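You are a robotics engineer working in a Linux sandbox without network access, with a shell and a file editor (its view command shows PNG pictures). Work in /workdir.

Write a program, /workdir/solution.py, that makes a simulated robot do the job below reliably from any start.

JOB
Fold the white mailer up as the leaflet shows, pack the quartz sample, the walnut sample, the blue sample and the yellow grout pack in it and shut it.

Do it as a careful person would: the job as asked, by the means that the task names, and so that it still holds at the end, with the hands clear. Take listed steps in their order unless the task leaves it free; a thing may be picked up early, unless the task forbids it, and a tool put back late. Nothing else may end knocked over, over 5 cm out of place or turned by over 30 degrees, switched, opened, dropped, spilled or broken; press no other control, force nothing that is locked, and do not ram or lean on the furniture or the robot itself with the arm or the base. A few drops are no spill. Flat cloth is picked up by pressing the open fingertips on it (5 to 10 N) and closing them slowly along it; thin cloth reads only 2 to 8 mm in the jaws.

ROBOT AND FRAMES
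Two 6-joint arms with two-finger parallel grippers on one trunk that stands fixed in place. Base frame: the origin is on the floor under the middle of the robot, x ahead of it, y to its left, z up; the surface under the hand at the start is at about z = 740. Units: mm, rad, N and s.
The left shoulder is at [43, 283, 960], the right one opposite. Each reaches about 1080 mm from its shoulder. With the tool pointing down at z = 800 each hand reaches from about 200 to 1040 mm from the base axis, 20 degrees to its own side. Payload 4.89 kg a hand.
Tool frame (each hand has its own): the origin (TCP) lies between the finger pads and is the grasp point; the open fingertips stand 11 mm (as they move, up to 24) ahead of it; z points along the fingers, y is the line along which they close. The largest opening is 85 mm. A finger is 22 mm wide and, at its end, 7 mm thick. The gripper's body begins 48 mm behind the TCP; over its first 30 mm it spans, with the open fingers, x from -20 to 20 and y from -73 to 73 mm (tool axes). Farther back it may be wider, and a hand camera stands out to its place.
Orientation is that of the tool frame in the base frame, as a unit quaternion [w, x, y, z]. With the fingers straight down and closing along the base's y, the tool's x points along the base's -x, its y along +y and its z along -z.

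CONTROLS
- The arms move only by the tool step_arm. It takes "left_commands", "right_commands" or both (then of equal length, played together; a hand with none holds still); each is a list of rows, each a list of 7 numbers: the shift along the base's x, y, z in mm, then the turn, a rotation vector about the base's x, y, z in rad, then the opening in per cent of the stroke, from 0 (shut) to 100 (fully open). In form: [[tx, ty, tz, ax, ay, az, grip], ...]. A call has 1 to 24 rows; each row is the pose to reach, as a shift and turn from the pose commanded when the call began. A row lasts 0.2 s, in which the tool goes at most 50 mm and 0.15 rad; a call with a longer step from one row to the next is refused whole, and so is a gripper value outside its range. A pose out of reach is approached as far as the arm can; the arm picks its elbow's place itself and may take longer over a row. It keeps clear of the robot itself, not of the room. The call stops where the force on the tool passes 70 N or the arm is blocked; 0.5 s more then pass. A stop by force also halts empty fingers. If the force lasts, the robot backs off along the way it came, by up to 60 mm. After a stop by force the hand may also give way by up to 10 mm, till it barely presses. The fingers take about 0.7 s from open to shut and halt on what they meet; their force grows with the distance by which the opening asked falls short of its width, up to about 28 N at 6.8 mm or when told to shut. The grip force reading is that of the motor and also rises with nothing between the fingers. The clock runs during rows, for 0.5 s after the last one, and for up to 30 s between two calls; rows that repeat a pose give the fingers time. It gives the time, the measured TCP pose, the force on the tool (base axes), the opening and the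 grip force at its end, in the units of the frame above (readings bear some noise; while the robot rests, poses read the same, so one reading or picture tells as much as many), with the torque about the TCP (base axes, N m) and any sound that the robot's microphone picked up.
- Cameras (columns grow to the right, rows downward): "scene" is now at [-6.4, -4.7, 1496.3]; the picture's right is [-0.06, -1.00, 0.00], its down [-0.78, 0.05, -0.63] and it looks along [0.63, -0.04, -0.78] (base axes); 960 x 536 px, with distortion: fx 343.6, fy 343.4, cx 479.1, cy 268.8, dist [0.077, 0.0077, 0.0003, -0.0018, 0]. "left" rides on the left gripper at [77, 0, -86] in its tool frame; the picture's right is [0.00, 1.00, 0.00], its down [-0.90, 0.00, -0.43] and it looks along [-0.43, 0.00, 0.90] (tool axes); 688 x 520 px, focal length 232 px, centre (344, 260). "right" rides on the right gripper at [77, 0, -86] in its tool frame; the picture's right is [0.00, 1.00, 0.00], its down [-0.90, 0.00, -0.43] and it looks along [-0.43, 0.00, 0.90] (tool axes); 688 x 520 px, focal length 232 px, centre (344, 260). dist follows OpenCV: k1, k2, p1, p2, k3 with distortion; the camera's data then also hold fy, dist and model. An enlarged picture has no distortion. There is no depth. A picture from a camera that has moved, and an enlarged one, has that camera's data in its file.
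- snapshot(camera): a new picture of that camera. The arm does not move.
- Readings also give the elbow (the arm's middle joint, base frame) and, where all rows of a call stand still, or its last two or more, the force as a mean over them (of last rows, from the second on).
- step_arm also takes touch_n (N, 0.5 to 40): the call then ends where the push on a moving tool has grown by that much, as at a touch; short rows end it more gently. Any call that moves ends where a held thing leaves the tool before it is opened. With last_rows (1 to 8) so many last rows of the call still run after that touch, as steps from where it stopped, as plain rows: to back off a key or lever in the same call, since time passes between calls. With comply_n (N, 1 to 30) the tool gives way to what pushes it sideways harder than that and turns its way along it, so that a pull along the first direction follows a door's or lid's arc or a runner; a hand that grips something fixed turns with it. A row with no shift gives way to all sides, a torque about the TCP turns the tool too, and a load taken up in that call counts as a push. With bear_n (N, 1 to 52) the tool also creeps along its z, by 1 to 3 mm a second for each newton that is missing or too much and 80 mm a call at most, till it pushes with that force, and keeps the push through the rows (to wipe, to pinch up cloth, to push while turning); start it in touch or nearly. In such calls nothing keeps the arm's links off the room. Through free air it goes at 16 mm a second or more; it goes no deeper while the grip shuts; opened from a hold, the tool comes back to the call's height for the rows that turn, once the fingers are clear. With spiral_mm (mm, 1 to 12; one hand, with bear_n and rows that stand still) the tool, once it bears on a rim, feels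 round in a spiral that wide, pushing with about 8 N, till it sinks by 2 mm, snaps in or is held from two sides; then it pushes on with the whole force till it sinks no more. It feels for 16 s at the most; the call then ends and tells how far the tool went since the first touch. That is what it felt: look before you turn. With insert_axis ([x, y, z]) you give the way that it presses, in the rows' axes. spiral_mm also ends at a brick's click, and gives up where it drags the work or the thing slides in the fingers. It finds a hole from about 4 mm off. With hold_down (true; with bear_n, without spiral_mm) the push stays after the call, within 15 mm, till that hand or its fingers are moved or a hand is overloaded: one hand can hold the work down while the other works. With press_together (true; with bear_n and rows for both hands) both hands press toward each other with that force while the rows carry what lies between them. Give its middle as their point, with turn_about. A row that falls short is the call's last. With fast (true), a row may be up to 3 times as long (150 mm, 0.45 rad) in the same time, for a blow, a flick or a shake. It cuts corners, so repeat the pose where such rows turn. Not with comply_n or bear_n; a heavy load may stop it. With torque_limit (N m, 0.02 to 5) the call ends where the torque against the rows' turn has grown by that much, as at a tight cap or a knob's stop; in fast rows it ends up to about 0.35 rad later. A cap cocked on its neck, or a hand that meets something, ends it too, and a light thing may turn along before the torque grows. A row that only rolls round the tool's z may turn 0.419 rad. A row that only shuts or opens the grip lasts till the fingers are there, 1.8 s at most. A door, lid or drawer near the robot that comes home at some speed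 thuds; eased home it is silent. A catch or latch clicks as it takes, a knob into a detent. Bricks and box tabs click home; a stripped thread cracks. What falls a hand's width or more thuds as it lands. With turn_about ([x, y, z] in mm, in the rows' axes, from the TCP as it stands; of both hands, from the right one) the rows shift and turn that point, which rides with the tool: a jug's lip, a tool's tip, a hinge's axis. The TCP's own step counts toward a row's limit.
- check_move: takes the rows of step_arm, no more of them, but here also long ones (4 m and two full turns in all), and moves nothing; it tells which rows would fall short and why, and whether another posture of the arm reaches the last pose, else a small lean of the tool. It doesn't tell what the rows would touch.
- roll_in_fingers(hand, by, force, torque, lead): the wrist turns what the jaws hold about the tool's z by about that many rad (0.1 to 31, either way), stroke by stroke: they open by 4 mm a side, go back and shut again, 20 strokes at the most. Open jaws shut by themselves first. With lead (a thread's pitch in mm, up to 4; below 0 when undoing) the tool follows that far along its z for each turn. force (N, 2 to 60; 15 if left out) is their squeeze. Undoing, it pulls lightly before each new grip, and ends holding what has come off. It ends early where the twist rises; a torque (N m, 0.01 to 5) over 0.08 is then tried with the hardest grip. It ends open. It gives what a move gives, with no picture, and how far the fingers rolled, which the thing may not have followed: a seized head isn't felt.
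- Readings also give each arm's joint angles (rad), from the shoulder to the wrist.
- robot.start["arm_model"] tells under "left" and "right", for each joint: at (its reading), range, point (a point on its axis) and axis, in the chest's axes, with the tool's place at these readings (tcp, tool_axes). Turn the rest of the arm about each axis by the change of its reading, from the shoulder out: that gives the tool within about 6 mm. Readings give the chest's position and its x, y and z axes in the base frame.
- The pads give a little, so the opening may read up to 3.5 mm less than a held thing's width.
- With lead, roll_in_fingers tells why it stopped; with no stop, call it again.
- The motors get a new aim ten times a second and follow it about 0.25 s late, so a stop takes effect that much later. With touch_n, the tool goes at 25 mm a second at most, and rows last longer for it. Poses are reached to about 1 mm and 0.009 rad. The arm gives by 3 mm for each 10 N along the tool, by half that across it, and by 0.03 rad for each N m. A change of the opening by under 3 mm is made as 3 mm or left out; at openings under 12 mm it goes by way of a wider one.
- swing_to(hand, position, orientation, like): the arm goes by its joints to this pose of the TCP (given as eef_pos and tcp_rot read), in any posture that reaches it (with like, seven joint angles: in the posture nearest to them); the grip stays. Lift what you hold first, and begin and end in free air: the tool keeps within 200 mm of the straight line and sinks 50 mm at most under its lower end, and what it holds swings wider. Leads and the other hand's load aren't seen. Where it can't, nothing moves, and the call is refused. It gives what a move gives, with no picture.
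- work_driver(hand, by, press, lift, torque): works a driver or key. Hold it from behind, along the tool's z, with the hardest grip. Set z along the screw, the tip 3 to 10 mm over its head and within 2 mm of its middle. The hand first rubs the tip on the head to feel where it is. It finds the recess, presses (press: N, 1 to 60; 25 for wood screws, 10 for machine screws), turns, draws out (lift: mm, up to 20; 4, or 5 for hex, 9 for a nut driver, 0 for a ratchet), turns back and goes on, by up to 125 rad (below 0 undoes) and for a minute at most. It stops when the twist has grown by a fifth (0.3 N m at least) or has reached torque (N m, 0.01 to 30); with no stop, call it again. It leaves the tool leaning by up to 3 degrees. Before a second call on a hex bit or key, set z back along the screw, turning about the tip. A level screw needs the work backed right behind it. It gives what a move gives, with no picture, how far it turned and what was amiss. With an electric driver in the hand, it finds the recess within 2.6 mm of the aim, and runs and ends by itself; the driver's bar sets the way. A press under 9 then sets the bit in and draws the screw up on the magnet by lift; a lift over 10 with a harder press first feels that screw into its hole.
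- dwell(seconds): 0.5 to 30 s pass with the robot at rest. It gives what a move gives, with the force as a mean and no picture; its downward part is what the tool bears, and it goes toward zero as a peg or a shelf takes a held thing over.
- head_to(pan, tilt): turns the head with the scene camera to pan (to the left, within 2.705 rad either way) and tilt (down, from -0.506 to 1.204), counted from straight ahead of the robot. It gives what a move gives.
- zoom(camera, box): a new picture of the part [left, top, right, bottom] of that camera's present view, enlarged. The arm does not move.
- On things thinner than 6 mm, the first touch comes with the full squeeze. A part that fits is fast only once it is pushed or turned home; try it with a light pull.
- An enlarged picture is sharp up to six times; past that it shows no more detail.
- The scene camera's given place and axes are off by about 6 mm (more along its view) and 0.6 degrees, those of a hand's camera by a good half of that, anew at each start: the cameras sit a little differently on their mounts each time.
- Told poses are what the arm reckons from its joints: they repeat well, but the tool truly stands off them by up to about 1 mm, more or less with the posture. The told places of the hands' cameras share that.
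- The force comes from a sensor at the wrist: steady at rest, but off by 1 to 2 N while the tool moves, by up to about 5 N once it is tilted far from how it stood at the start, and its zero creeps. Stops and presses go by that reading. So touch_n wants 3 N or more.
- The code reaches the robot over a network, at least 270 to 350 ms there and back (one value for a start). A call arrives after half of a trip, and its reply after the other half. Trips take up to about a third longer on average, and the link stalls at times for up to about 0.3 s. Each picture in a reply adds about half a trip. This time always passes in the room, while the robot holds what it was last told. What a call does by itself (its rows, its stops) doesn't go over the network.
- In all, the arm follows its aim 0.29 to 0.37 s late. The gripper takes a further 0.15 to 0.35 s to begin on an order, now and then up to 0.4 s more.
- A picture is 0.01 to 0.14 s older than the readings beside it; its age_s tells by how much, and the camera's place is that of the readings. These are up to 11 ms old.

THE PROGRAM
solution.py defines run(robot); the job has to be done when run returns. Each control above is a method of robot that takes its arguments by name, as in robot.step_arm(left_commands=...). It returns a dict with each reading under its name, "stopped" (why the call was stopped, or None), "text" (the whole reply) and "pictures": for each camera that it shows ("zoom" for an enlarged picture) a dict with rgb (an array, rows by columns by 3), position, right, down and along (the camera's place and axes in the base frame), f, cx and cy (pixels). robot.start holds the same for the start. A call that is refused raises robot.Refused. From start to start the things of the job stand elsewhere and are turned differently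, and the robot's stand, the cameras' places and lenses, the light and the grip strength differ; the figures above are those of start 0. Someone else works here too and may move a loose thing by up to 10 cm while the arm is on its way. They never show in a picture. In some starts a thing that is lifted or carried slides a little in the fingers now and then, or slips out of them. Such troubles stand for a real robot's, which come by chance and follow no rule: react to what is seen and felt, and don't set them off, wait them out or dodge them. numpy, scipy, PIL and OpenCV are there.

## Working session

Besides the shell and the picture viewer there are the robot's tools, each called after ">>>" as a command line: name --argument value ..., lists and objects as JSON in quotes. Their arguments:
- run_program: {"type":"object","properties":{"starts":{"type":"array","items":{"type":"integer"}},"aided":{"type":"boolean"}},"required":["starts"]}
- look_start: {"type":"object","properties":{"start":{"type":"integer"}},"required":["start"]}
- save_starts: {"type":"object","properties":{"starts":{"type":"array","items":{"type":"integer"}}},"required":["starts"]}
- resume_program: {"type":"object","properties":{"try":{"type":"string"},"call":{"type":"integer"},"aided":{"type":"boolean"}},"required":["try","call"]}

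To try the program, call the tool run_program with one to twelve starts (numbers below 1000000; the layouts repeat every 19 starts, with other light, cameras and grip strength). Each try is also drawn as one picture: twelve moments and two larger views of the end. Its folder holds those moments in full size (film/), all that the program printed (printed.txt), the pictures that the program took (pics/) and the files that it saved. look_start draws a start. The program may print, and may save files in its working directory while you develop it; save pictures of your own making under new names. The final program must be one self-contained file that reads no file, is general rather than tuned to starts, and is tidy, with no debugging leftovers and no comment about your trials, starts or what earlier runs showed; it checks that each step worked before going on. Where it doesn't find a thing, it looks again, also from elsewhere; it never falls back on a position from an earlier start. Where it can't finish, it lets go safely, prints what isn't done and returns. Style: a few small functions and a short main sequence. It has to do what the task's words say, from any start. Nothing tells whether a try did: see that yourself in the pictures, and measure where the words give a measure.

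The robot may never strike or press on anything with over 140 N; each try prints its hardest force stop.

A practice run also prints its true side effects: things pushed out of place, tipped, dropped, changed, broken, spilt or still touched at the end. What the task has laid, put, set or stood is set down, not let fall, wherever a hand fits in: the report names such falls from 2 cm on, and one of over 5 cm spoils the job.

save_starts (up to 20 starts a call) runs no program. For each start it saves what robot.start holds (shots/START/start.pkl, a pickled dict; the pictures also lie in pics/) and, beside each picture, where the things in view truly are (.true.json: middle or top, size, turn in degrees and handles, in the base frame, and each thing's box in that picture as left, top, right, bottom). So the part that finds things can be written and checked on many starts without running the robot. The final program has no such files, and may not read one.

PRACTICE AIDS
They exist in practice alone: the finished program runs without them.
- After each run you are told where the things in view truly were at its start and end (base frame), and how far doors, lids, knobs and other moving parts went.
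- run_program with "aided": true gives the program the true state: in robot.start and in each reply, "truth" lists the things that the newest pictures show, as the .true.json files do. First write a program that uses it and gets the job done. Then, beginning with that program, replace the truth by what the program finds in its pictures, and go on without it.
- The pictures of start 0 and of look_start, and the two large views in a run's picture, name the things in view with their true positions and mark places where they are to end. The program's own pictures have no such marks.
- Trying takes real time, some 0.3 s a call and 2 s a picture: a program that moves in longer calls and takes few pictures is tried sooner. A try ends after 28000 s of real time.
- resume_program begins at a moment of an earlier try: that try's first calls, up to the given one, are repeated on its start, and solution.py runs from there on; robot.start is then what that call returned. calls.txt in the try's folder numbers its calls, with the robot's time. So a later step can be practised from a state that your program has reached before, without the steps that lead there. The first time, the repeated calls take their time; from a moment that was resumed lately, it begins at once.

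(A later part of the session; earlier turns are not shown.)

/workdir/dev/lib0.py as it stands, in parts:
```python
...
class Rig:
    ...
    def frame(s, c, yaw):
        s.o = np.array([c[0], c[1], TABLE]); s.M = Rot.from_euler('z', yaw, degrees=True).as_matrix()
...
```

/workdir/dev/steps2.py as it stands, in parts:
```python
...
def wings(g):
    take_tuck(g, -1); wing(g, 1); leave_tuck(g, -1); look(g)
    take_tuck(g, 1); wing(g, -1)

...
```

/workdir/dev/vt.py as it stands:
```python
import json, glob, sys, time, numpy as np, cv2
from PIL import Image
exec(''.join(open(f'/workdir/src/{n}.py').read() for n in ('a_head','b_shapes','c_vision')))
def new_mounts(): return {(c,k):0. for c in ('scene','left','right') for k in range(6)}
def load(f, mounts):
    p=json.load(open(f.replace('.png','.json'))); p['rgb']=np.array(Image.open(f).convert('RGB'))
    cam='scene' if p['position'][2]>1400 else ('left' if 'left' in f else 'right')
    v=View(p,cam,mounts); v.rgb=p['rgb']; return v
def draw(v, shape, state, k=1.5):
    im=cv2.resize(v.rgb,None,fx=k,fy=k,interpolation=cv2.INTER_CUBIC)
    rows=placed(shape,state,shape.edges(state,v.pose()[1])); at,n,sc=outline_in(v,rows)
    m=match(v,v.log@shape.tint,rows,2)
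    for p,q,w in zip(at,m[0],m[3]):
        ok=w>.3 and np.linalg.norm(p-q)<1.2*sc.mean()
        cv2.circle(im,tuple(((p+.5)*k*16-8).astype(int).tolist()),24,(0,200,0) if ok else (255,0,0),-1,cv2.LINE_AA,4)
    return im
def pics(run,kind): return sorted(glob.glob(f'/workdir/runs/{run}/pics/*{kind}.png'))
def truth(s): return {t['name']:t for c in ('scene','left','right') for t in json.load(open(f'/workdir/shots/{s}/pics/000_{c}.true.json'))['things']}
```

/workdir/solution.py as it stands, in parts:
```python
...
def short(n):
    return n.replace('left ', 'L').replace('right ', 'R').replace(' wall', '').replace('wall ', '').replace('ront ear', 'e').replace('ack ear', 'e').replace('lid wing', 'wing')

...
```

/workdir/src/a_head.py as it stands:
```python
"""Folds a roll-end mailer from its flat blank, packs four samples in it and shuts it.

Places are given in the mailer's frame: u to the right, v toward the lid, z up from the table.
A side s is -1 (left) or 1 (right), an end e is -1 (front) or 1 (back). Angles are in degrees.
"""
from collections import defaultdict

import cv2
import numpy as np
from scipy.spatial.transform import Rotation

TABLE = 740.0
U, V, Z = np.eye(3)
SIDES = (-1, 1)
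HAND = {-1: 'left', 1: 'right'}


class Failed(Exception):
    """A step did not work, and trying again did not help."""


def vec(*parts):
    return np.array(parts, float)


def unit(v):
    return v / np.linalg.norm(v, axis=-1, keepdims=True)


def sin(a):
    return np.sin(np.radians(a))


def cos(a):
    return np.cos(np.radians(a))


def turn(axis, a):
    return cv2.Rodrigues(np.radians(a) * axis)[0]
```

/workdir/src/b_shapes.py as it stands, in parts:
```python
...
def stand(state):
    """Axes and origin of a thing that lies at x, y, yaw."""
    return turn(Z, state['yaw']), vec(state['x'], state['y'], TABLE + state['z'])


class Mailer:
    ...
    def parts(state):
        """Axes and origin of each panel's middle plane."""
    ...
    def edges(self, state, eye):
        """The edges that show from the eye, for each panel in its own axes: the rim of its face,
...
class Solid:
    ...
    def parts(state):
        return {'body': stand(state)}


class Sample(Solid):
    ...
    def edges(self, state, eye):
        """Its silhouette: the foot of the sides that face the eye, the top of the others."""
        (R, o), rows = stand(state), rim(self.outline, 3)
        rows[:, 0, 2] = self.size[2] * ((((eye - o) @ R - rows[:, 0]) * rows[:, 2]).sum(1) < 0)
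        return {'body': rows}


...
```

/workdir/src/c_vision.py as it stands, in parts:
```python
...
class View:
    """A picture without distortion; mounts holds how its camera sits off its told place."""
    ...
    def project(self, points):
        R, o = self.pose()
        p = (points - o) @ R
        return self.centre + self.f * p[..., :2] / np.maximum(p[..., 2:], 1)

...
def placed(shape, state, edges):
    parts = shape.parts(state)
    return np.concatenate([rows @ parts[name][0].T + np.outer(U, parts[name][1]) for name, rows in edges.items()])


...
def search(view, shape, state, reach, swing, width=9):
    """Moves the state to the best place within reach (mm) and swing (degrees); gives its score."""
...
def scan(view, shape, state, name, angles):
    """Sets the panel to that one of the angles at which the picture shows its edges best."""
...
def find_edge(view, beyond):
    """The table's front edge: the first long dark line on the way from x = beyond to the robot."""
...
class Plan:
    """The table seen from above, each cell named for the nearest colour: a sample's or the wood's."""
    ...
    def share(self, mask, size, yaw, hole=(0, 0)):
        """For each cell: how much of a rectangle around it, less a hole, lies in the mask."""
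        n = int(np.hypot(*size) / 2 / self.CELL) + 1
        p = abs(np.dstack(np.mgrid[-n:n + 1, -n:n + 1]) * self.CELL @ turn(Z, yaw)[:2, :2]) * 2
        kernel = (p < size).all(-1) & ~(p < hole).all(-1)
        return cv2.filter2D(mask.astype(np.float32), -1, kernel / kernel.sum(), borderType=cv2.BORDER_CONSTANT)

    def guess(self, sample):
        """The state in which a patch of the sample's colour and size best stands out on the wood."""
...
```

View /workdir/pics/o1.png

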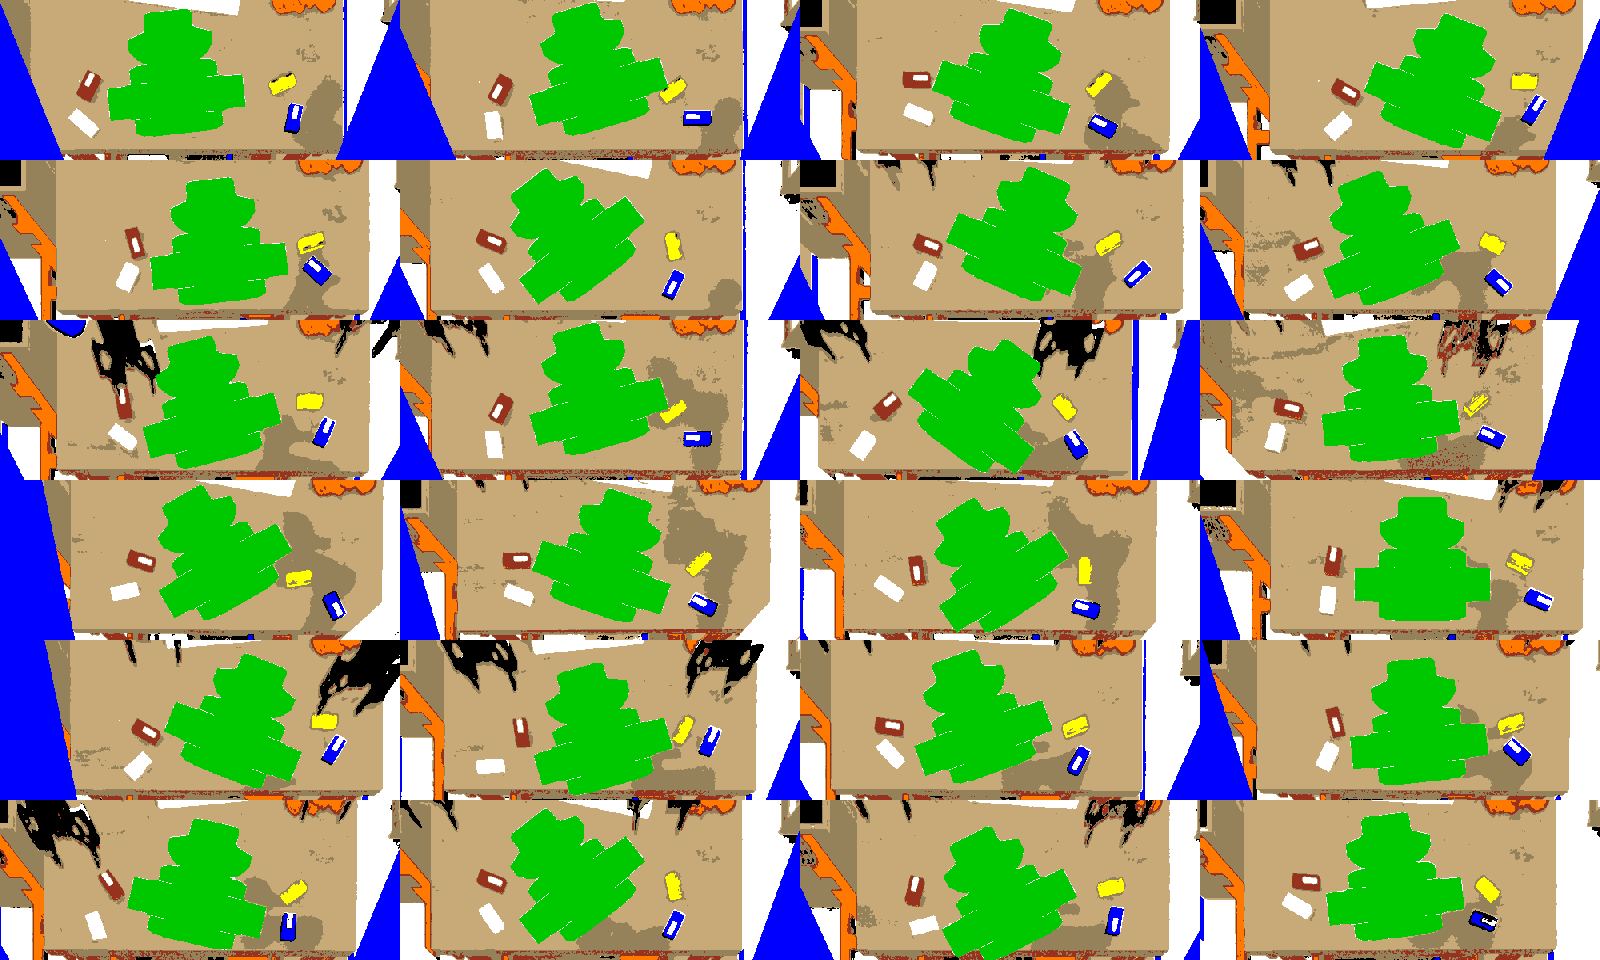

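```bash
cd /workdir
cat > src/d_rig.py <<'E'
# ---------------------------------------------------------------- moving

class Blocked(Exception):
    """A move was stopped by force, or lost what it carried."""


def tool(z, x):
    """Tool axes with the fingers along z and the camera's side toward x."""
    z = unit(vec(*z))
    x = unit(x - z * (x @ z))
    return np.column_stack([x, np.cross(z, x), z])


UPRIGHT = tool(-Z, -V)


def tip_ahead(grip):
    """How far the fingertips stand ahead of the TCP at this opening (per cent)."""
    return np.sqrt(57.5 ** 2 - (.425 * grip - 5.5) ** 2) - 33


def rotvec(R):
    return Rotation.from_matrix(R).as_rotvec()


def between(a, b, f):
    return a[0] + f * (b[0] - a[0]), cv2.Rodrigues(f * rotvec(b[1] @ a[1].T))[0] @ a[1], a[2] + f * (b[2] - a[2])


class Rig:
    """The robot and what it knows. A pose is (TCP, axes, grip) in the base frame; a waypoint is
    (fingertips, axes, grip) in the mailer's frame."""

    def __init__(self, robot):
        self.robot, self.reply = robot, robot.start
        self.box = defaultdict(float, x=650, y=0, yaw=-90)
        self.mounts = {(camera, k): 0. for camera in ('scene', 'left', 'right') for k in range(6)}
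        self.aim = {s: self.measured(s, min(self.width(s) / .85, 100)) for s in SIDES}
        self.scene = self.edge = self.carrier = None

    def width(self, s):
        return max(self.reply[HAND[s] + '_width'], 0)

    def measured(self, s, grip):
        w, x, y, z = self.reply[HAND[s] + '_tcp_rot']
        return vec(*self.reply[HAND[s] + '_eef_pos']), Rotation.from_quat([x, y, z, w]).as_matrix(), grip

    def pose(self, waypoint):
        (M, o), (tip, R, grip) = stand(self.box), waypoint
        return o + M @ (tip - R[:, 2] * tip_ahead(grip)), M @ R, grip

    def waypoint(self, pose):
        (M, o), (p, R, grip) = stand(self.box), pose
        return M.T @ (p + R[:, 2] * tip_ahead(grip) - o), M.T @ R, grip

    def here(self, s):
        return self.waypoint(self.aim[s])

    def rows(self, paths, step):
        """The poses of both hands, row by row, along their waypoints."""
        rows, last = [], self.aim
        for i in range(max(map(len, paths.values()))):
            goal = {**last, **{s: self.pose(path[min(i, len(path) - 1)]) for s, path in paths.items()}}
            n = max(max(np.linalg.norm(goal[s][0] - last[s][0]) / step,
                        np.linalg.norm(rotvec(goal[s][1] @ last[s][1].T)) / .14) for s in paths)
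            n = max(int(np.ceil(n - 1e-6)), 1)
            rows += [{s: between(last[s], goal[s], (k + 1) / n) for s in SIDES} for k in range(n)]
            last = goal
        return rows

    def go(self, paths, step=40, **options):
        """Moves the hands along their waypoints. Gives whether a touch that was asked for ended it."""
        rows, hands = self.rows(paths, step), set(paths)
        while rows:
            commands = {HAND[s] + '_commands': np.array([
                [*row[s][0] - self.aim[s][0], *rotvec(row[s][1] @ self.aim[s][1].T), row[s][2]]
                for row in rows[:24]]).tolist() for s in hands}
            self.reply = self.robot.step_arm(**commands, **options)
            why = self.reply['stopped']
            if not why:
                self.aim, rows = rows[:24][-1], rows[24:]
                continue
            n = int(re.search(r'row (\d+)|$', why).group(1) or 1)
            self.aim = {s: self.measured(s, rows[:n][-1][s][2]) for s in SIDES}
            if 'as was asked' in why:
                return True
            if self.carrier or 'left the tool' not in why:
                raise Blocked(why)
            rows, hands = rows[n:] or rows[-1:], SIDES
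        return False

    def move(self, s, path, step=40, **options):
        return self.go({s: path}, step, **options)

    def dwell(self, seconds):
        self.reply = self.robot.dwell(seconds=seconds)

    def turn_head(self, pan, tilt):
        self.robot.head_to(pan=pan, tilt=tilt)
        self.scene = View(self.robot.snapshot(camera='scene')['pictures']['scene'], 'scene', self.mounts)

    def zoom(self, points, margin):
        """An enlarged scene picture that holds the points with a margin (mm) around them."""
        pixels = self.scene.project(np.array(points))
        low, high = pixels.min(0), pixels.max(0)
        half = max(((high - low) / 2 + margin * self.scene.f / 850) / (1, .56)) * vec(1, .56)
        half *= min(1, *(self.scene.size / 2 - 1) / half)
        middle = np.clip((low + high) / 2, half, self.scene.size - 1 - half)
        box = [int(p) for p in (*middle - half, *middle + half)]
        return View(self.robot.zoom(camera='scene', box=box)['pictures']['zoom'], 'scene', self.mounts)

    def survey(self):
        return self.zoom([(x, y, TABLE) for x in (430, 1050) for y in (-600, 600)], 40)

    def hand_view(self, s):
        return View(self.robot.snapshot(camera=HAND[s])['pictures'][HAND[s]], HAND[s], self.mounts)


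def shifted(waypoint, by):
    return (waypoint[0] + by, *waypoint[1:])


def backed(waypoint, by):
    return shifted(waypoint, -by * waypoint[1][:, 2])


def touching(point, normal, R):
    """Shut fingers whose foremost corner lies on the plane through the point with this normal."""
    return point + normal * (11 * abs(normal @ R[:, 0]) + 7 * abs(normal @ R[:, 1])), R, 0


def leaning(s, lean):
    """Fingers that point inward and down from the side s, the camera to the front."""
    return tool((-s * sin(lean), 0, -cos(lean)), -V)


def sideways(s):
    """Fingers that point down and close along v, the camera to the side s."""
    return tool(-Z, s * U)


def gate(s, R=UPRIGHT, grip=0, z=130):
    """The place beside the mailer by which a hand comes and goes, clear of the lid and its wings."""
    return vec(s * 280, -20, z), R, grip


def home(g, s):
    """Out of the scene camera's sight."""
    return g.waypoint((vec(520, s * -480, TABLE + 324), tool(-Z, -U), 0))


def way_to(s, goal, z=110):
    """Waypoints from home to a goal that is free from above."""
    (u, v, _), R, grip = goal
    return [gate(s, R, grip), (vec(u, min(v, -20), z), R, grip), (vec(u, v, z), R, grip), goal]


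def way_home(g, s):
    tip, R, grip = g.here(s)
    path = []
    if tip[2] < 8 and grip > 0:
        grip = min(grip + 8, 100)
        path += [(tip + 18 * Z, R, grip)] * 2
    z = max(tip[2], 110)
    path.append((vec(*tip[:2], z), R, grip))
    if s * tip[0] < 260:
        path += [(vec(tip[0], min(tip[1], -20), z), R, grip), gate(s, R, grip, max(z, 130))]
    return path + [home(g, s)]


def park(g, sides=SIDES):
    away = [s for s in sides if np.linalg.norm(g.here(s)[0] - home(g, s)[0]) > 5]
    if away:
        g.go({s: way_home(g, s) for s in away})
    for s in away:
        if np.linalg.norm(g.measured(s, 0)[0] - g.aim[s][0]) > 1:
            g.aim[s] = g.measured(s, 0)


def back_out(g):
    """After a stop: hands that are down open a little and draw back along their fingers."""
    for s in SIDES:
        tip, R, grip = g.here(s)
        if tip[2] < 290:
            grip = min(max(grip, g.width(s) / .85) + 12, 100)
            g.move(s, [(tip, R, grip)] * 2 + [backed((tip, R, grip), 90)], step=15)


def press_down(g, s, u, v, R, grip, depth):
    """Holds the card on the table with the open fingertips."""
    above = (vec(u, v, 12), R, grip)
    g.move(s, way_to(s, above))
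    g.move(s, [shifted(above, -(12 + depth) * Z)], step=4)


def clamp(g, s, u=70):
    press_down(g, s, s * u, -3, sideways(s), 50, 5)


def hold_aside(g, s):
    press_down(g, s, s * 232, 25, sideways(s), 62, 8)


# ---------------------------------------------------------------- keeping track

def corners(box):
    return [R @ vec(u, v, 0) + o for name, (R, o) in MAILER.parts(box).items() for u, v in PANELS[name][3]]


def look(g, scans=()):
    """Measures the mailer with both hands out of sight. scans: panel -> the angles that it may have."""
    park(g)
    for reach, swing, width in ((20, 6, 4), (128, 40, 8), (128, 40, 6)):
        box = defaultdict(float, g.box)
        view = g.zoom(corners(box), reach + 30)
        search(view, MAILER, box, reach, swing, width)
        for name in scans:
            scan(view, MAILER, box, name, scans[name])
        slack = {name: 3 for name in PANELS if name in scans or abs(box[name]) > .01}
        if fit([view], MAILER, box, {'x': 10, 'y': 10, 'yaw': 3, **slack}, (6, 4, 3, 2, 2)) > .5:
            g.box = box
            return
        g.turn_head(.08 * (width - 7), .9)
    raise Failed('the mailer is not to be seen')


def ensure(g, what, done, step, tries=3):
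    """Takes the step until done() holds. A step gives the panels that are to be measured after it."""
    scans = ()
    for _ in range(tries):
        if done():
            return
        try:
            scans = step() or ()
        except Blocked:
            back_out(g)
        look(g, scans)
    if not done():
        raise Failed(what)


def find_blank(g):
    """Finds the blank and the table's edge, and with the blank as a target, the cameras' true places."""
    mounts = {(camera, k): (6 if k < 3 else .6) * (1 if camera == 'scene' else .6) for camera, k in g.mounts}
    place = {'x': 20, 'y': 20, 'yaw': 5}
    for pan, tilt in ((0, .9), (0, .9), (.15, .8), (-.15, 1.)):
        park(g)
        g.turn_head(pan, tilt)
        g.mounts.update(dict.fromkeys(g.mounts, 0.))
        if search(g.survey(), MAILER, g.box, 240, 180, 12) < .6:
            continue
        views = []
        for way in (lambda s: (vec(s * 140, 90, 160), UPRIGHT, 0), lambda s: (vec(s * 230, 20, 160), sideways(-s), 0)):
            g.go({s: [way(s)] for s in SIDES})
            g.dwell(.5)
            views += [g.hand_view(s) for s in SIDES]
        g.go({s: [home(g, s)] for s in SIDES})
        near = g.zoom(corners(g.box), 40)
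        fit(views, MAILER, g.box, place, (25, 18, 12))
        if fit([near] + views, MAILER, g.box, {**place, **mounts}, (20, 14, 9, 6, 4, 3, 2, 2)) > .78:
            g.box['yaw'] = (g.box['yaw'] + 270) % 360 - 270
            g.edge = find_edge(g.survey(), g.box['x'])
            if g.edge:
                return
    raise Failed('the blank or the edge of the table is not to be seen')


def edge_v(g, u=0):
    """The v at which the table's edge crosses the line u."""
    (M, o), (E, e) = stand(g.box), stand(g.edge)
    return (e - o - u * M[:, 0]) @ E[:, 1] / (M[:, 1] @ E[:, 1])


E
sed -i 's/^from collections import defaultdict/import re\nfrom collections import defaultdict/' src/a_head.py; grep -h STOP runs/0[23]*/printed.txt | sed 's/[0-9.]\+/N/g' | sort | uniq -c | sort -rn | cut -c1-330; python3 -c "
from PIL import Image;import glob
print({Image.open(f).size for f in glob.glob('runs/03[345]*/pics/*zoom.png')})"; cat runs/034_start18/printed.txt | cut -c1-200
```

```text
      6    STOP N stopped in row N (left hand): the held thing left the tool; the commanded pose is now the measured one
      3    STOP N stopped in row N (right hand): the held thing left the tool; the commanded pose is now the measured one
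      2    STOP N stopped in row N (right hand): the force on the tool changed by as much as was asked; the commanded pose now lies on the row's line, as far along as the tool got
      2    STOP N stopped in row N (left hand): the force on the tool changed by as much as was asked; the commanded pose now lies on the row's line, as far along as the tool got
      1    STOP N stopped in row N (right hand): the arm was blocked (forearm on something outside); the commanded pose is now the measured one
      1    STOP N stopped in row N (left hand): the force on the tool passed its limit at N N (the readings are from after the stop); the commanded pose is now the measured one
{(960, 538)}
[2] stop t=622.8 l tip [-4.9, 78.7, 44.7] F [-2.0, 5.8, -1.5] w 0.0 r tip [23.7, 66.9, 232.2] F [-0.5, -5.8, -0.6] w 3.2 
[3] tuck t=626.3 l tip [-5.0, 78.1, 45.4] F [-2.2, 4.7, 0.3] w 0.0 r tip [24.4, 36.2, 213.5] F [1.2, -3.0, 5.1] w 3.2 
       ([561.0, 1.0, 741.0], -88.0, 0) Lwing=89 lid=-2 Rwing=89 tuck flap=74
       ([560.0, 0.0, 741.0], -87.0, 0) Lwing=89 lid=-1 Rwing=89 tuck flap=41
[9] lid t=644.5 l tip [-5.0, 77.6, 45.0] F [-1.6, -0.2, 1.2] w 0.0 r tip [-5.3, 3.9, 207.8] F [-0.2, -1.1, 6.5] w 0.0 
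       ([560.0, 0.0, 741.0], -87.0, 0) Lwing=89 lid=10 Rwing=89 tuck flap=69
[11] lid t=647.7 l tip [-5.1, 77.8, 45.0] F [-1.7, 0.5, 0.9] w 0.0 r tip [-5.3, -39.1, 162.6] F [0.1, -3.9, 6.9] w 0.0 
       ([572.0, 2.0, 741.0], -88.0, 0) Lwing=89 lid=39 Rwing=89 tuck flap=95
[13] lid t=651.0 l tip [-5.2, 79.1, 45.4] F [-1.9, 4.1, 0.8] w 0.0 r tip [-5.3, -63.9, 107.7] F [0.8, -6.3, 5.1] w 0.0 
       ([572.0, 2.0, 741.0], -88.0, 0) Lwing=89 lid=66 Rwing=89 tuck flap=104
[15] lid t=653.4 l tip [-5.2, 79.1, 45.4] F [-1.7, 3.7, 0.9] w 0.0 r tip [-5.1, -69.9, 83.8] F [-0.4, -3.8, 2.9] w 0.0 
       ([572.0, 2.0, 741.0], -88.0, 0) Lwing=89 lid=77 Rwing=89 tuck flap=99
       ([572.0, 2.0, 741.0], -88.0, 0) Lwing=89 lid=76 Rwing=89 tuck flap=100
None
[21] press t=663.4 l tip [-5.0, 77.9, 45.0] F [-1.7, -0.1, 0.9] w 0.0 r tip [0.0, -40.2, 73.4] F [-0.0, -0.3, 1.9] w 0.0 
       ([571.0, 2.0, 741.0], -88.0, 0) Lwing=89 lid=91 Rwing=89 tuck flap=89
       ([571.0, 2.0, 741.0], -88.0, 0) Lwing=89 lid=91 Rwing=89
```

```bash
cd /workdir && cat > src/e_samples.py <<'E'
# ---------------------------------------------------------------- samples

def find_samples(g, wanted=SAMPLES):
    """The states of the wanted samples on the table, and the plan in which they were found."""
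    park(g)
    for pan, tilt in ((.2, .85), (-.2, .95), (0, .9)):
        view = g.survey()
        plan, found = Plan(view, g.edge, g.box), {}
        for sample in wanted:
            score, state = plan.guess(sample)
            if score > .3 and fit([view], sample, state, {'x': 15, 'y': 15, 'yaw': 10}, (12, 9, 6, 4, 3)) > .35:
                found[sample] = state
        if len(found) == len(wanted):
            return found, plan
        g.turn_head(pan, tilt)
    raise Failed(' and '.join(f'the {sample.name}' for sample in wanted if sample not in found) + ' not found')


def grasp(g, sample, state, extra):
    """Fingers round the sample where it lies, open by extra (mm), leaning away from the lid."""
    (R, o), (M, origin) = stand(state), stand(g.box)
    along = M.T @ R[:, 0] * -np.sign(R[0, 0] + 1e-9)
    return M.T @ (o - origin) + 4.5 * Z, tool(-Z * cos(7) - along * sin(7), along), (sample.size[1] + extra) / .85


def pick(g, sample, state):
    """Takes the sample up, after a second look from above it. Gives the hand that holds it."""
    s = -1 if state['y'] > g.box['y'] else 1
    seen = defaultdict(float, state)
    g.move(s, [shifted(grasp(g, sample, seen, 30), z * Z) for z in (150, 65)])
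    if fit([g.hand_view(s)], sample, seen, {'x': 10, 'y': 10, 'yaw': 6}, (9, 6, 4, 3, 2)) < .5:
        raise Blocked('it is no longer there')
    around = grasp(g, sample, seen, 17)
    g.move(s, [shifted(around, 22 * Z)] * 2)
    if g.move(s, [around], step=5, touch_n=8):
        raise Blocked('a finger met something')
    tight = grasp(g, sample, seen, -8)
    g.move(s, [tight] * 3 + [shifted(tight, 10 * Z)], step=10)
    if abs(g.width(s) - sample.size[1]) > 4:
        raise Blocked('it is not in the fingers')
    g.carrier = s
    return s


def set_down(g, sample, s, path, floor):
    """Carries the sample along the path, lowers it till it stands on floor (mm) and lets go."""
    tip, R, grip = path[-1]
    g.move(s, path + [(vec(*tip[:2], floor + 18), R, grip)], step=25)
    if abs(g.width(s) - sample.size[1]) > 4:
        raise Blocked('it has left the fingers')
    g.move(s, [(vec(*tip[:2], floor - 1), R, grip)], step=3, touch_n=5)
    g.carrier = None
    free = (g.here(s)[0], R, (sample.size[1] + 7) / .85)
    g.move(s, [free] * 3 + [shifted(free, 30 * Z), (vec(*tip[:2], 100), *free[1:])], step=15)


def free_spot(g, plan, sample, state, least):
    """The nearest bare place for the sample that is at least so far to its side."""
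    x, y = plan.cells[..., 0], plan.cells[..., 1]
    R, o = stand(state)
    own = (abs((plan.cells - o) @ R)[..., :2] < sample.size[:2] / 2 + 18).all(-1)
    bare = plan.share(plan.wood | own, (135, 105), 0)
    out = y * np.sign(state['y']) - least - 33
    cost = np.hypot(x - o[0], y - o[1]) + 5000 * (1 - bare) + 1e4 * ((out < 0) | (out > 45) | (x < g.edge['x'] + 100))
    return defaultdict(float, x=x.flat[cost.argmin()], y=y.flat[cost.argmin()], yaw=0)


def make_room(g):
    """Puts aside those samples that lie where the blank or the hands have to go."""
    for _ in range(10):
        found, plan = find_samples(g)
        least = {sample: max(345, np.sign(state['y']) * g.box['y'] + 285) for sample, state in found.items()}
        near = [sample for sample, state in found.items() if least[sample] > abs(
            placed(sample, state, sample.edges(state, 0 * U))[:, 0, 1]).min()]
        if not near:
            return
        sample = max(near, key=lambda n: abs(found[n]['y']))
        spot = grasp(g, sample, free_spot(g, plan, sample, found[sample], least[sample]), -8)
        try:
            s = pick(g, sample, found[sample])
            set_down(g, sample, s, [shifted(g.here(s), 18 * Z), shifted(spot, 28 * Z)], 0)
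        except Blocked:
            g.carrier = None
            back_out(g)
    raise Failed('the samples could not be moved out of the way')


def pack(g, sample, u, floor):
    """Lays the sample in the box at u, on floor (mm)."""
    R, tight = tool((0, sin(7), -cos(7)), -V), (sample.size[1] - 8) / .85
    for _ in range(5):
        state = find_samples(g, [sample])[0][sample]
        try:
            s = pick(g, sample, state)
            path = [shifted(g.here(s), 18 * Z)] + [(vec(*p), R, tight) for p in (
                (s * 200, -12, 35), (s * 190, -12, 102), (u, -12, 102), (u, 6, 100))]
            set_down(g, sample, s, path, floor)
            return look(g)
        except Blocked:
            g.carrier = None
            back_out(g)
            look(g)
    raise Failed(f'the {sample.name} could not be packed')


E
cat > src/f_fold.py <<'E'
# ---------------------------------------------------------------- folding
# A crease that was held at some angle springs back to about REST of it, so each is bent past its place.

REST = .585


def overbend(g, name, goal, first):
    """How far to bend a crease so that it rests at the goal: first, then more by what it fell short."""
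    g.bent[name] = min(g.bent[name] + (goal - g.box[name]) / REST, first + 14) if g.box[name] > 45 and name in g.bent else first
    return g.bent[name]


def sweep(start, end, by=12):
    return np.linspace(start, end, int(abs(end - start) / by) + 2)


def drag(g, x, v):
    """Slides the blank with two fingers, which stand at v, till it lies square before the robot at x."""
    (M, o), goal = stand(g.box), vec(x, 0, TABLE)
    shift, swing = 1.15 * M.T @ (goal - o), 1.15 * (g.edge['yaw'] - g.box['yaw'])

    def finger(s, f, z):
        T = turn(Z, f * swing)
        return T @ vec(s * 145, v, z) + f * shift, T @ UPRIGHT, 0
    g.go({s: [finger(s, 0, z) for z in (130, 12)] for s in SIDES})
    g.go({s: [finger(s, 0, -3)] for s in SIDES}, step=4)
    g.go({s: [finger(s, f, -3) for f in np.linspace(0, 1, 7)[1:]] for s in SIDES}, step=6)
    g.go({s: [finger(s, 1, z) for z in (12, 130)] for s in SIDES}, step=20)
    g.box.update(x=x, y=0, yaw=g.edge['yaw'])


def bring_to_edge(g, overhang, v):
    """Lays the blank so that the table's edge runs along v = overhang."""
    x = g.edge['x'] - overhang
    ensure(g, 'the blank could not be brought to the edge of the table',
           lambda: abs(g.box['x'] - x) < 6 and abs(g.box['y']) < 12 and abs(g.box['yaw'] - g.edge['yaw']) < 2.2,
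           lambda: drag(g, x, v), 5)


def on_wall(e, u, a, R, r=55):
    """Shut fingers on the outer face of the front or back wall, r from its crease, as it stands at a."""
    out, normal = vec(0, e * cos(a), sin(a)), vec(0, e * sin(a), -cos(a))
    return touching(vec(u, e * 66.5, 1.5) + r * out + 1.5 * normal, normal, R)


def wall_scans(e):
    return {('wall', e): np.arange(-2, 110, 1.5), **{('ear', s, e): np.arange(-50, 5, 3) for s in SIDES}}


def fold_front(g, s=1):
    """Lifts the front wall from below, where it overhangs the table."""
    R, now = tool((0, sin(30), -cos(30)), s * U), g.box['wall', -1]
    most = overbend(g, ('wall', -1), 86, 155)

    def push(a):
        if a >= 60:
            return on_wall(-1, s * 70, a, R, 59 if a < 100 else 55)
        end = vec(s * 70, -66.5, 1.5) + 73 * vec(0, -cos(a), sin(a)) + 1.5 * vec(0, -sin(a), -cos(a))
        return end + 14 * R[:, 2] + 7 * vec(0, -cos(30), -sin(30)), R, 0
    press_down(g, -s, -s * 38, 30, UPRIGHT, 100, 8)
    start = max(now - 15, 0)
    g.move(s, way_to(s, shifted(push(start), -15 * V), 130))
    g.move(s, [push(a) for a in sweep(start, most)], step=6)
    g.dwell(4)
    g.move(s, [push(a) for a in sweep(most, 70, 20)] + [shifted(push(70), vec(0, -10, 60))], step=10)
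    g.box.update({('wall', -1): 86, ('ear', -1, -1): -12, ('ear', 1, -1): -12})
    return wall_scans(-1)


def under_tuck(s, a):
    """Shut fingers under the side of the tuck flap, as the back wall and the lid stand at a."""
    R, normal = leaning(s, np.interp(a, (80, 130), (52, 25))), vec(0, sin(a), -cos(a))
    side = vec(s * np.interp(a, (80, 130), (92, 82)), 66.5 + 216 * cos(a), 1.5 + 216 * sin(a))
    return touching(side + 20 * R[:, 2] + (1.5 + 20 * max(0, -normal @ R[:, 2])) * normal, normal, R)


def raise_lid(g, s=1):
    """Rocks the blank on the table's edge to get a finger under the lid, and swings that up."""
    R = leaning(s, 52)

    def rocked(held, a):
        T, pivot = turn(U, a), edge_v(g) * V
        return pivot + T @ (held[0] - pivot), T @ held[1], held[2]
    if g.box['wall', 1] < 12:
        g.move(s, [(vec(s * 240, 280, 100), R, 0), (vec(s * 125, 280, 60), R, 0), (vec(s * 125, 280, 12), R, 0)])
        clamp(g, -s, 10)
        held = g.here(-s)
        g.move(-s, [rocked(held, a) for a in (3, 6, 9, 12)])
        g.move(s, [(vec(s * 76, 280, 12), R, 0)], step=15)
        g.move(-s, [rocked(held, a) for a in (9, 6, 3, 0)])
        g.move(s, [under_tuck(s, a) for a in (10, 20, 30, 45, 60, 75, 60, 45, 30, 18)], step=15)
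        park(g, [-s])
        start = 30
    else:
        start = max(g.box['wall', 1] - 10, 8)
        g.move(s, [shifted(under_tuck(s, start), vec(s * u, 0, z)) for u, z in ((180, 80), (60, 0), (0, 0))])
    hold_aside(g, -s)
    g.move(s, [under_tuck(s, a) for a in sweep(start, 138, 15)], step=15)
    g.dwell(3)
    g.move(s, [under_tuck(s, a) for a in sweep(138, 60, 15)] + [shifted(under_tuck(s, 60), s * 200 * U)], step=20)
    g.box['wall', 1] = 76
    return wall_scans(1)


def push_back_wall(g, s, most, seconds):
    """Pushes the back wall forward from behind, with fingers that lean clear of the lid."""
    def push(a):
        lean = np.interp(a, (90, 140), (48, 25))
        R = turn(V, s * np.interp(a, (90, 140), (35, 10))) @ tool((0, -sin(lean), -cos(lean)), s * U)
        return on_wall(1, s * 55, a, R)
    start = g.box['wall', 1] - 12
    way = [(vec(s * 270, 150, 110), *push(start)[1:]), shifted(push(start), vec(s * 120, 35, 10)), shifted(push(start), 15 * V)]
    g.move(s, way)
    g.move(s, [push(a) for a in sweep(start, most)], step=6)
    g.dwell(seconds)
    g.move(s, [push(a) for a in sweep(most, start, 20)], step=10)
    g.move(s, way[::-1])


def fold_back(g, s=1):
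    hold_aside(g, -s)
    push_back_wall(g, s, overbend(g, ('wall', 1), 86, 155), 4)
    g.box.update({('wall', 1): 86, ('ear', -1, 1): -12, ('ear', 1, 1): -12})
    return wall_scans(1)


def flap_push(s, crease, e, a, r, R, clear=0):
    """Shut fingers on a flap of the front or back, r from its upright crease, as it stands at a."""
    normal = s * U * sin(a) + e * V * cos(a)
    return touching(crease + r * (s * U * cos(a) - e * V * sin(a)) + (1.5 + clear) * normal, normal, R)


def fold_ear(g, s, e):
    name = 'ear', s, e
    start, most = min(g.box[name] - 8, 60), overbend(g, name, 85, 148)

    def push(a, clear=0):
        R = leaning(s, 50 if e > 0 else np.interp(a, (20, 80, 130), (0, 30, 40)))
        return flap_push(s, vec(s * 105, e * 67, 16), e, a, 48, R, clear)
    clamp(g, -s)
    if e > 0:
        near = push(start, 14)
        g.move(s, [(vec(s * 280, near[0][1] + 20, 100), *near[1:]), shifted(near, s * 60 * U), near])
    else:
        g.move(s, way_to(s, push(start, 28 if start < 20 else 10)))
    g.move(s, [push(a) for a in sweep(start, most, 20)], step=8)
    g.dwell(4)
    g.move(s, [push(a) for a in sweep(most, 65, 20)], step=10)
    g.move(s, [shifted(push(65), vec(s * u, 0, z)) for u, z in ((50, 30), (130, 90))])
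    g.box[name] = 85
    return {name: np.arange(-20, 125, 3), **{('wall', k): np.arange(66, 98, 1.5) for k in SIDES}}


def stand_walls(g, s=-1):
    """Folding the ears leaves the walls leaning outward; this pushes them upright again."""
    clamp(g, -s)
    g.move(s, way_to(s, on_wall(-1, s * 70, min(g.box['wall', -1] - 15, 60), UPRIGHT)))
    g.move(s, [on_wall(-1, s * 70, a, UPRIGHT) for a in (75, 92, 92, 70)], step=6)
    park(g, [s])
    push_back_wall(g, s, 92, .5)
    return {('wall', k): np.arange(66, 98, 1.5) for k in SIDES}


def astride(s, inner, outer, z):
    """Fingers that point down with their faces at these distances from the middle, on the side s."""
    return vec(s * (inner + outer) / 2, 0, z), UPRIGHT, (outer - inner) / .85


def raise_side(g, s):
    """Lifts the side from below, at the corner that overhangs the table, and takes it between the fingers."""
    R, corner = tool((-s * sin(35), -sin(12), -cos(35)), -V), np.clip(edge_v(g, s * 260) - 28, -52, -40)

    def push(a):
        out, normal = vec(s * cos(a), 0, sin(a)), vec(s * sin(a), 0, -cos(a))
        end = vec(s * 108.3, np.interp(a, (25, 75), (corner, 0)), 1.5) + 152 * out + 1.5 * normal
        if a < 35:
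            return end + 16 * R[:, 2] + 8 * vec(s * cos(35), 0, -sin(35)), R, 0
        return touching(end - 22 * out, normal, R)
    g.move(s, way_to(s, shifted(push(0), s * 20 * U)))
    g.move(s, [push(a) for a in (0, 5, 10, 20, 33, 45, 60, 75, 88)], step=9)
    g.move(s, [astride(s, 121, 121 + w, 133) for w in (0, 15, 30, 45, 60, 72, 72)])


def roll_side(g, s):
    """Turns the inner wall over the ears with one finger, while the other keeps the outer wall up."""
    def roll(a, outer=None):
        inner = 105 - 58 * sin(a) + 1.5 * cos(a) + 7 * (a < 90)
        return astride(s, inner, outer or inner + 72, 76 + 58 * cos(a) + 1.5 * sin(a))
    g.move(s, [roll(a) for a in range(0, 91, 15)] + [roll(105, 117), roll(120, 112), roll(130, 111)], step=6)
    g.move(s, [astride(s, 64, 111, 26), astride(s, 70, 111, 16)], step=5)


def lock_side(g, s):
    """Squeezes the double wall till its tabs click into their slots, then presses it down square."""
    for _ in range(4):
        g.move(s, [astride(s, u, 110.5, 16) for u in (75, 80, 85, 90, 95, 100, 100)] + [astride(s, 104.5, 104.5, 16)] * 3)
        locked = 'click' in str(g.reply.get('heard')) and g.width(s) < 12
        g.move(s, [astride(s, 72, 116, 16)] * 3)
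        if locked:
            break
    g.move(s, [astride(s, 72, 116, 95)] + [astride(s, 103, 103, 95)] * 3 + [astride(s, 103, 103, 82)], step=20)
    g.move(s, [astride(s, 103, 103, 68)], step=4)
    g.dwell(4)
    g.move(s, [astride(s, 103, 103, 110)], step=10)
    return locked


def fold_side(g, s):
    clamp(g, -s)
    raise_side(g, s)
    roll_side(g, s)
    if not lock_side(g, s):
        raise Failed(f'the {HAND[s]} wall did not lock')
    g.box.update({(part, s): 90 for part in ('outer', 'top', 'inner')})
    g.box.update({('ear', s, e): 90 for e in SIDES})
    look(g, {('outer', s): np.arange(60, 100, 2), **{('wall', k): np.arange(66, 98, 1.5) for k in SIDES}})


def slide_box(g, x, s=1):
    clamp(g, s, 0)
    M, o = stand(g.box)
    g.move(s, [shifted(g.here(s), 1.04 * M.T @ (vec(x, 0, TABLE) - o))], step=8)
    g.box.update(x=x, y=0)


def on_tuck(u, lid, tuck, d):
    """The point of the tuck flap that is d from its crease, the way out along it, and its outer normal."""
    out, normal = vec(0, -sin(lid + tuck), cos(lid + tuck)), vec(0, cos(lid + tuck), sin(lid + tuck))
    return vec(u, 66.5, 74.5) + 128.4 * vec(0, -sin(lid), cos(lid)) + d * out, out, normal


def round_tuck(s, tuck, grip):
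    point, out, _ = on_tuck(s * 25, 0, tuck, 30)
    return point, tool(-out, s * U), grip


def take_tuck(g, s):
    tuck = g.box['tuck']
    g.move(s, [backed(round_tuck(s, tuck, 70), by) for by in (68, 0)], step=30)
    g.move(s, [round_tuck(s, tuck, grip) for grip in (50, 30, 15, 0, 0, 0)])


def leave_tuck(g, s, tuck):
    free = round_tuck(s, tuck, 35)
    g.move(s, [free] * 3 + [backed(free, 70), gate(s, z=300)], step=30)


def fold_wing(g, s):
    """Bends a wing of the lid forward, while the other hand holds the lid by its tuck flap."""
    name, R = ('wing', s), leaning(s, 55)
    start, most = max(g.box[name] - 10, 0), overbend(g, name, 92, 158)

    def push(a, clear=0):
        return flap_push(s, vec(s * 97.3, 66.5, 150), 1, a, 45, R, clear)
    take_tuck(g, -s)
    near = push(start, 15)
    g.move(s, [(vec(s * 270, near[0][1], 170), R, 0), (vec(s * 220, near[0][1], 150), R, 0), near])
    g.move(s, [push(a) for a in sweep(start, most, 20)], step=8)
    g.dwell(4)
    g.move(s, [push(a) for a in sweep(most, 65, 20)] + [shifted(push(65), vec(s * 50, -20, 0))], step=12)
    g.move(s, [gate(s, z=150)])
    leave_tuck(g, -s, g.box['tuck'])
    g.box[name] = 92
    return {name: np.arange(0, 125, 3)}


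def stop_behind(g, s):
    """Sets a finger behind the box, so that it cannot slide away. Gives the way there."""
    R = tool((-s * .55, -.6, -.58), s * U)
    stop = touching(vec(s * 20, 68.5, 45), V, R)
    way = [(vec(s * 270, 110, 120), R, 0), shifted(stop, vec(s * 100, 25, 0)), shifted(stop, 15 * V), stop]
    g.move(s, way)
    return way


def bend_tuck(g, s=1):
    take_tuck(g, s)
    g.move(s, [round_tuck(s, a, 0) for a in sweep(g.box['tuck'], 72)], step=25)
    g.dwell(3)
    g.move(s, [round_tuck(s, a, 0) for a in sweep(72, 42)], step=25)
    leave_tuck(g, s, 42)
    g.box['tuck'] = 42
    return {'tuck': np.arange(0, 90, 2)}


def shut_lid(g, s=1):
    """One finger on the tuck flap curls it and swings the lid down, so that it enters behind the front wall."""
    def push(lid, tuck, d, clear=0):
        lean = np.interp(lid + tuck, (42, 170), (-30, 22))
        point, _, normal = on_tuck(0, lid, tuck, d)
        return touching(point + (1.5 + clear) * normal, normal, tool((0, sin(lean), -cos(lean)), -V))
    lid, tuck = g.box['lid'], g.box['tuck']
    if lid < 66:
        way = stop_behind(g, -s)
        near = push(lid, tuck, 52, 15)
        g.move(s, [gate(s, z=300), shifted(near, 50 * Z), near])
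        curl = [(6, 58, 54), (14, 75, 54), (22, 90, 52), (32, 102, 50), (42, 110, 48), (50, 114, 46), (57, 114, 44), (62, 112, 42), (67, 109, 39)]
        g.move(s, [push(lid, tuck, 52)] + [push(*c) for c in curl if c[0] > lid + 4], step=10)
        g.move(s, [push(*curl[-1], 25)], step=8)
        g.move(s, [(g.here(s)[0] + 80 * Z, UPRIGHT, 0), gate(s, z=170)])
        g.move(-s, way[::-1])
    g.box.update(lid=76, tuck=100)
    return {'lid': np.arange(20, 92, 2)}


def press_lid(g, s=1):
    g.move(s, [gate(s, z=170)] + [(vec(0, -35, z), UPRIGHT, 0) for z in (170, 140)])
    g.move(s, [(vec(0, -35, 100), UPRIGHT, 0)], step=10)
    g.move(s, [(vec(0, -40, 73), UPRIGHT, 0)], step=4)
    g.dwell(4)
    g.move(s, [(vec(0, -40, 110), UPRIGHT, 0)], step=6)
    g.box.update(lid=90, tuck=90)
    return {'lid': np.arange(60, 93, 2)}


E
cat > src/g_main.py <<'E'
# ---------------------------------------------------------------- the job

def fold_to(g, name, least, step):
    what = ' '.join(map(str, name)) if isinstance(name, tuple) else name
    ensure(g, f'the panel "{what}" does not stay folded', lambda: g.box[name] > least, step)


def form_box(g):
    make_room(g)
    bring_to_edge(g, -108, 0)
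    fold_to(g, ('wall', -1), 82, lambda: fold_front(g))
    bring_to_edge(g, -10, 22)
    make_room(g)
    fold_to(g, ('wall', 1), 60, lambda: raise_lid(g))
    fold_to(g, ('wall', 1), 82, lambda: fold_back(g))
    for s in (1, -1):
        for e in (1, -1):
            fold_to(g, ('ear', s, e), 76, lambda: fold_ear(g, s, e))
    ensure(g, 'the walls do not stay upright', lambda: min(g.box['wall', e] for e in SIDES) > 83, lambda: stand_walls(g))
    for s in SIDES:
        fold_side(g, s)
    x = max(560, g.edge['x'] + 80)
    ensure(g, 'the box could not be slid onto the table', lambda: abs(g.box['x'] - x) < 15, lambda: slide_box(g, x))


def fill_box(g):
    for u, lower, upper in ((-32, QUARTZ, WALNUT), (32, BLUE, YELLOW)):
        pack(g, lower, u, 3)
        pack(g, upper, u, 3 + lower.size[2])


def shut_box(g):
    for s in SIDES:
        fold_to(g, ('wing', s), 86, lambda: fold_wing(g, s))
    fold_to(g, 'tuck', 30, lambda: bend_tuck(g))
    fold_to(g, 'lid', 66, lambda: shut_lid(g))
    fold_to(g, 'lid', 87, lambda: press_lid(g))


def run(robot):
    g = Rig(robot)
    try:
        find_blank(g)
        form_box(g)
        fill_box(g)
        shut_box(g)
    except (Failed, Blocked) as why:
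        print(f'Not done: {why}.')
        back_out(g)
        park(g)
E
sed -i 's/self.scene = self.edge = self.carrier = None/&\n        self.bent = {}/' src/d_rig.py
cat > dev/log.py <<'E'


# ---- dev logging (not part of the final program)
import time as _t, pickle as _p
class _Tap:
    def __init__(s, robot): s.r = robot; s.start = robot.start; s.n = 0; s.truth = {}; s.last = {}; s.t = 0
    def __getattr__(s, k):
        if k == 'Refused': return s.r.Refused
        def call(**kw):
            r = getattr(s.r, k)(**kw); s.n += 1; s.t = r.get('t', s.t)
            if r.get('truth'): s.last = {t['name'].replace('white mailer ', ''): t for t in r['truth']}; s.truth.update(s.last)
            if r.get('stopped') and 'as was asked' not in r['stopped']: print(f'  [{s.n}] STOP', r['stopped'][8:110])
            if r.get('heard'): print(f'  [{s.n}] heard', r['heard'])
            return r
        return call
def _name(k):
    if isinstance(k, str): return {'tuck': 'tuck flap'}.get(k, k)
    if k[0] == 'wall': return ('front', 'back')[k[1] > 0] + ' wall'
    return HAND[k[1]] + ' ' + (('front', 'back')[k[2] > 0] + ' ear' if k[0] == 'ear' else {'outer': 'outer wall', 'top': 'wall top', 'inner': 'inner wall', 'wing': 'lid wing'}[k[0]])
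def _short(k): return k if isinstance(k, str) else {'wall': 'FB'[k[1] > 0]}.get(k[0]) or 'LR'[k[1] > 0] + (k[0] if len(k) == 2 else 'fb'[k[2] > 0] + 'e')
_q = []
_fit, _look, _go, _run = fit, look, Rig.go, run
def fit(*a, **k):
    q = _fit(*a, **k); _q.append(round(float(q), 2)); return q
def _state(g, scans=()):
    T = g.robot.last; m = T.get('white mailer'); b = g.box
    o = f"({b['x']:.1f},{b['y']:.1f},{b['yaw']:.1f})" + (f" err({b['x']-m['centre'][0]:.0f},{b['y']-m['centre'][1]:.0f})" + (f" tilt {m['tilt']}" if m['tilt'] else '') if m else '')
    for k in PANELS:
        t = T.get(_name(k), {}).get('now')
        if k in scans or t is not None and abs(t - b[k]) > 6: o += f" {_short(k)}={b[k]:.0f}" + (f"/{t:.0f}" if t is not None else '')
    return o
def look(g, scans=()):
    _q.clear()
    try: _look(g, scans)
    finally: print(f'[{g.robot.n}] {g.robot.t:.0f}s', _state(g, scans), _q)
    _p.dump((dict(g.box), g.mounts, g.edge and dict(g.edge), g.bent), open(f'state{g.robot.n}.pkl', 'wb'))
def _go2(g, paths, step=40, **k):
    r = _go(g, paths, step, **k)
    for s in paths:
        d = g.measured(s, 0)[0] - g.aim[s][0]; f = np.linalg.norm(g.reply[HAND[s] + '_ft_force'])
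        if np.linalg.norm(d) > 4 + f / 2.5: print(f'  [{g.robot.n}] SHORT', HAND[s], np.round(d).tolist(), 'at', np.round(g.here(s)[0]).tolist())
        elif f > 30: print(f'  [{g.robot.n}] FORCE', HAND[s], round(f), 'at', np.round(g.here(s)[0]).tolist())
    return r
Rig.go = _go2
def _wrap(n):
    f = globals()[n]
    def w(g, *a, **k):
        print('>', n, *[getattr(x, 'name', x) for x in a if not isinstance(x, (dict, list))], end=' ' if n in ('drag', 'fold_ear', 'fold_wing') else '\n')
        try: return f(g, *a, **k)
        except Blocked as e: print('  blocked:', str(e)[:60]); raise
    globals()[n] = w
for _n in 'drag fold_front raise_lid fold_back fold_ear stand_walls fold_side slide_box pick fold_wing bend_tuck shut_lid press_lid'.split(): _wrap(_n)
def peek(g, tag, *names):
    g.zoom([stand(g.box)[1] + 80 * Z], 250); T = g.robot.last; m = T.get('white mailer')
    print(f'  [{g.robot.n}] {tag}', m and (m['centre'][:2], m['yaw']), *[f"{_short(k)}={T[_name(k)]['now']:.0f}" for k in PANELS if _name(k) in T and (k in names or not names)],
          *[f"{HAND[s][0]}F{np.round(stand(g.box)[0].T @ g.reply[HAND[s] + '_ft_force']).astype(int).tolist()}" for s in SIDES])
def run(robot):
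    t0 = _t.time(); _run(_Tap(robot)); print('real', round(_t.time() - t0))
E
cat > dev/build.sh <<'E'
#!/bin/bash
# build.sh [extra files] -> solution.py
cd /workdir; cat src/[a-g]_*.py "$@" > solution.py; python3 -m py_compile solution.py
E
chmod +x dev/build.sh; python3 - <<'E'
import pickle
st=pickle.load(open('/workdir/shots/2/start.pkl','rb')); a=st['arm_model']; print(type(a), a.keys()); print(a['right']); print(st['chest position'])
E
```

```text
<class 'dict'> dict_keys(['left', 'right'])
{'at': [-0.16354, 0.21084, 0.0, 1.64393, 1.85546, 1.57254, -0.16424], 'range': [[-2.96706, 2.96706], [-1.65806, 1.95477], [0.0, 0.0], [0.03491, 2.86234], [-1.15192, 4.76475], [-2.96706, 2.96706], [-3.05433, 3.05433]], 'point': [[60.0, -420.0, 0.0], [82.5, -283.8, 0.0], [82.5, -283.8, 0.0], [148.9, -427.6, 415.6], [520.2, -488.9, 305.8], [540.9, -363.6, 305.8], [639.6, -380.0, 205.8]], 'axis': [[0.0, 0.0, 1.0], [0.1628, 0.9867, 0.0], [0.0, 0.0, 0.0], [0.1628, 0.9867, 0.0], [-0.1628, -0.9867, 0.0], [-0.9867, 0.1628, -0.0007], [0.0004, -0.0018, -1.0]], 'slides': [False, False, False, False, False, False, False], 'tcp': [639.6, -380.3, 63.8], 'tool_axes': [[-1.0, -0.0007, -0.0004], [-0.0007, 1.0, -0.0018], [0.0004, -0.0018, -1.0]]}
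[-0.2, 0.0, 960.1]
```

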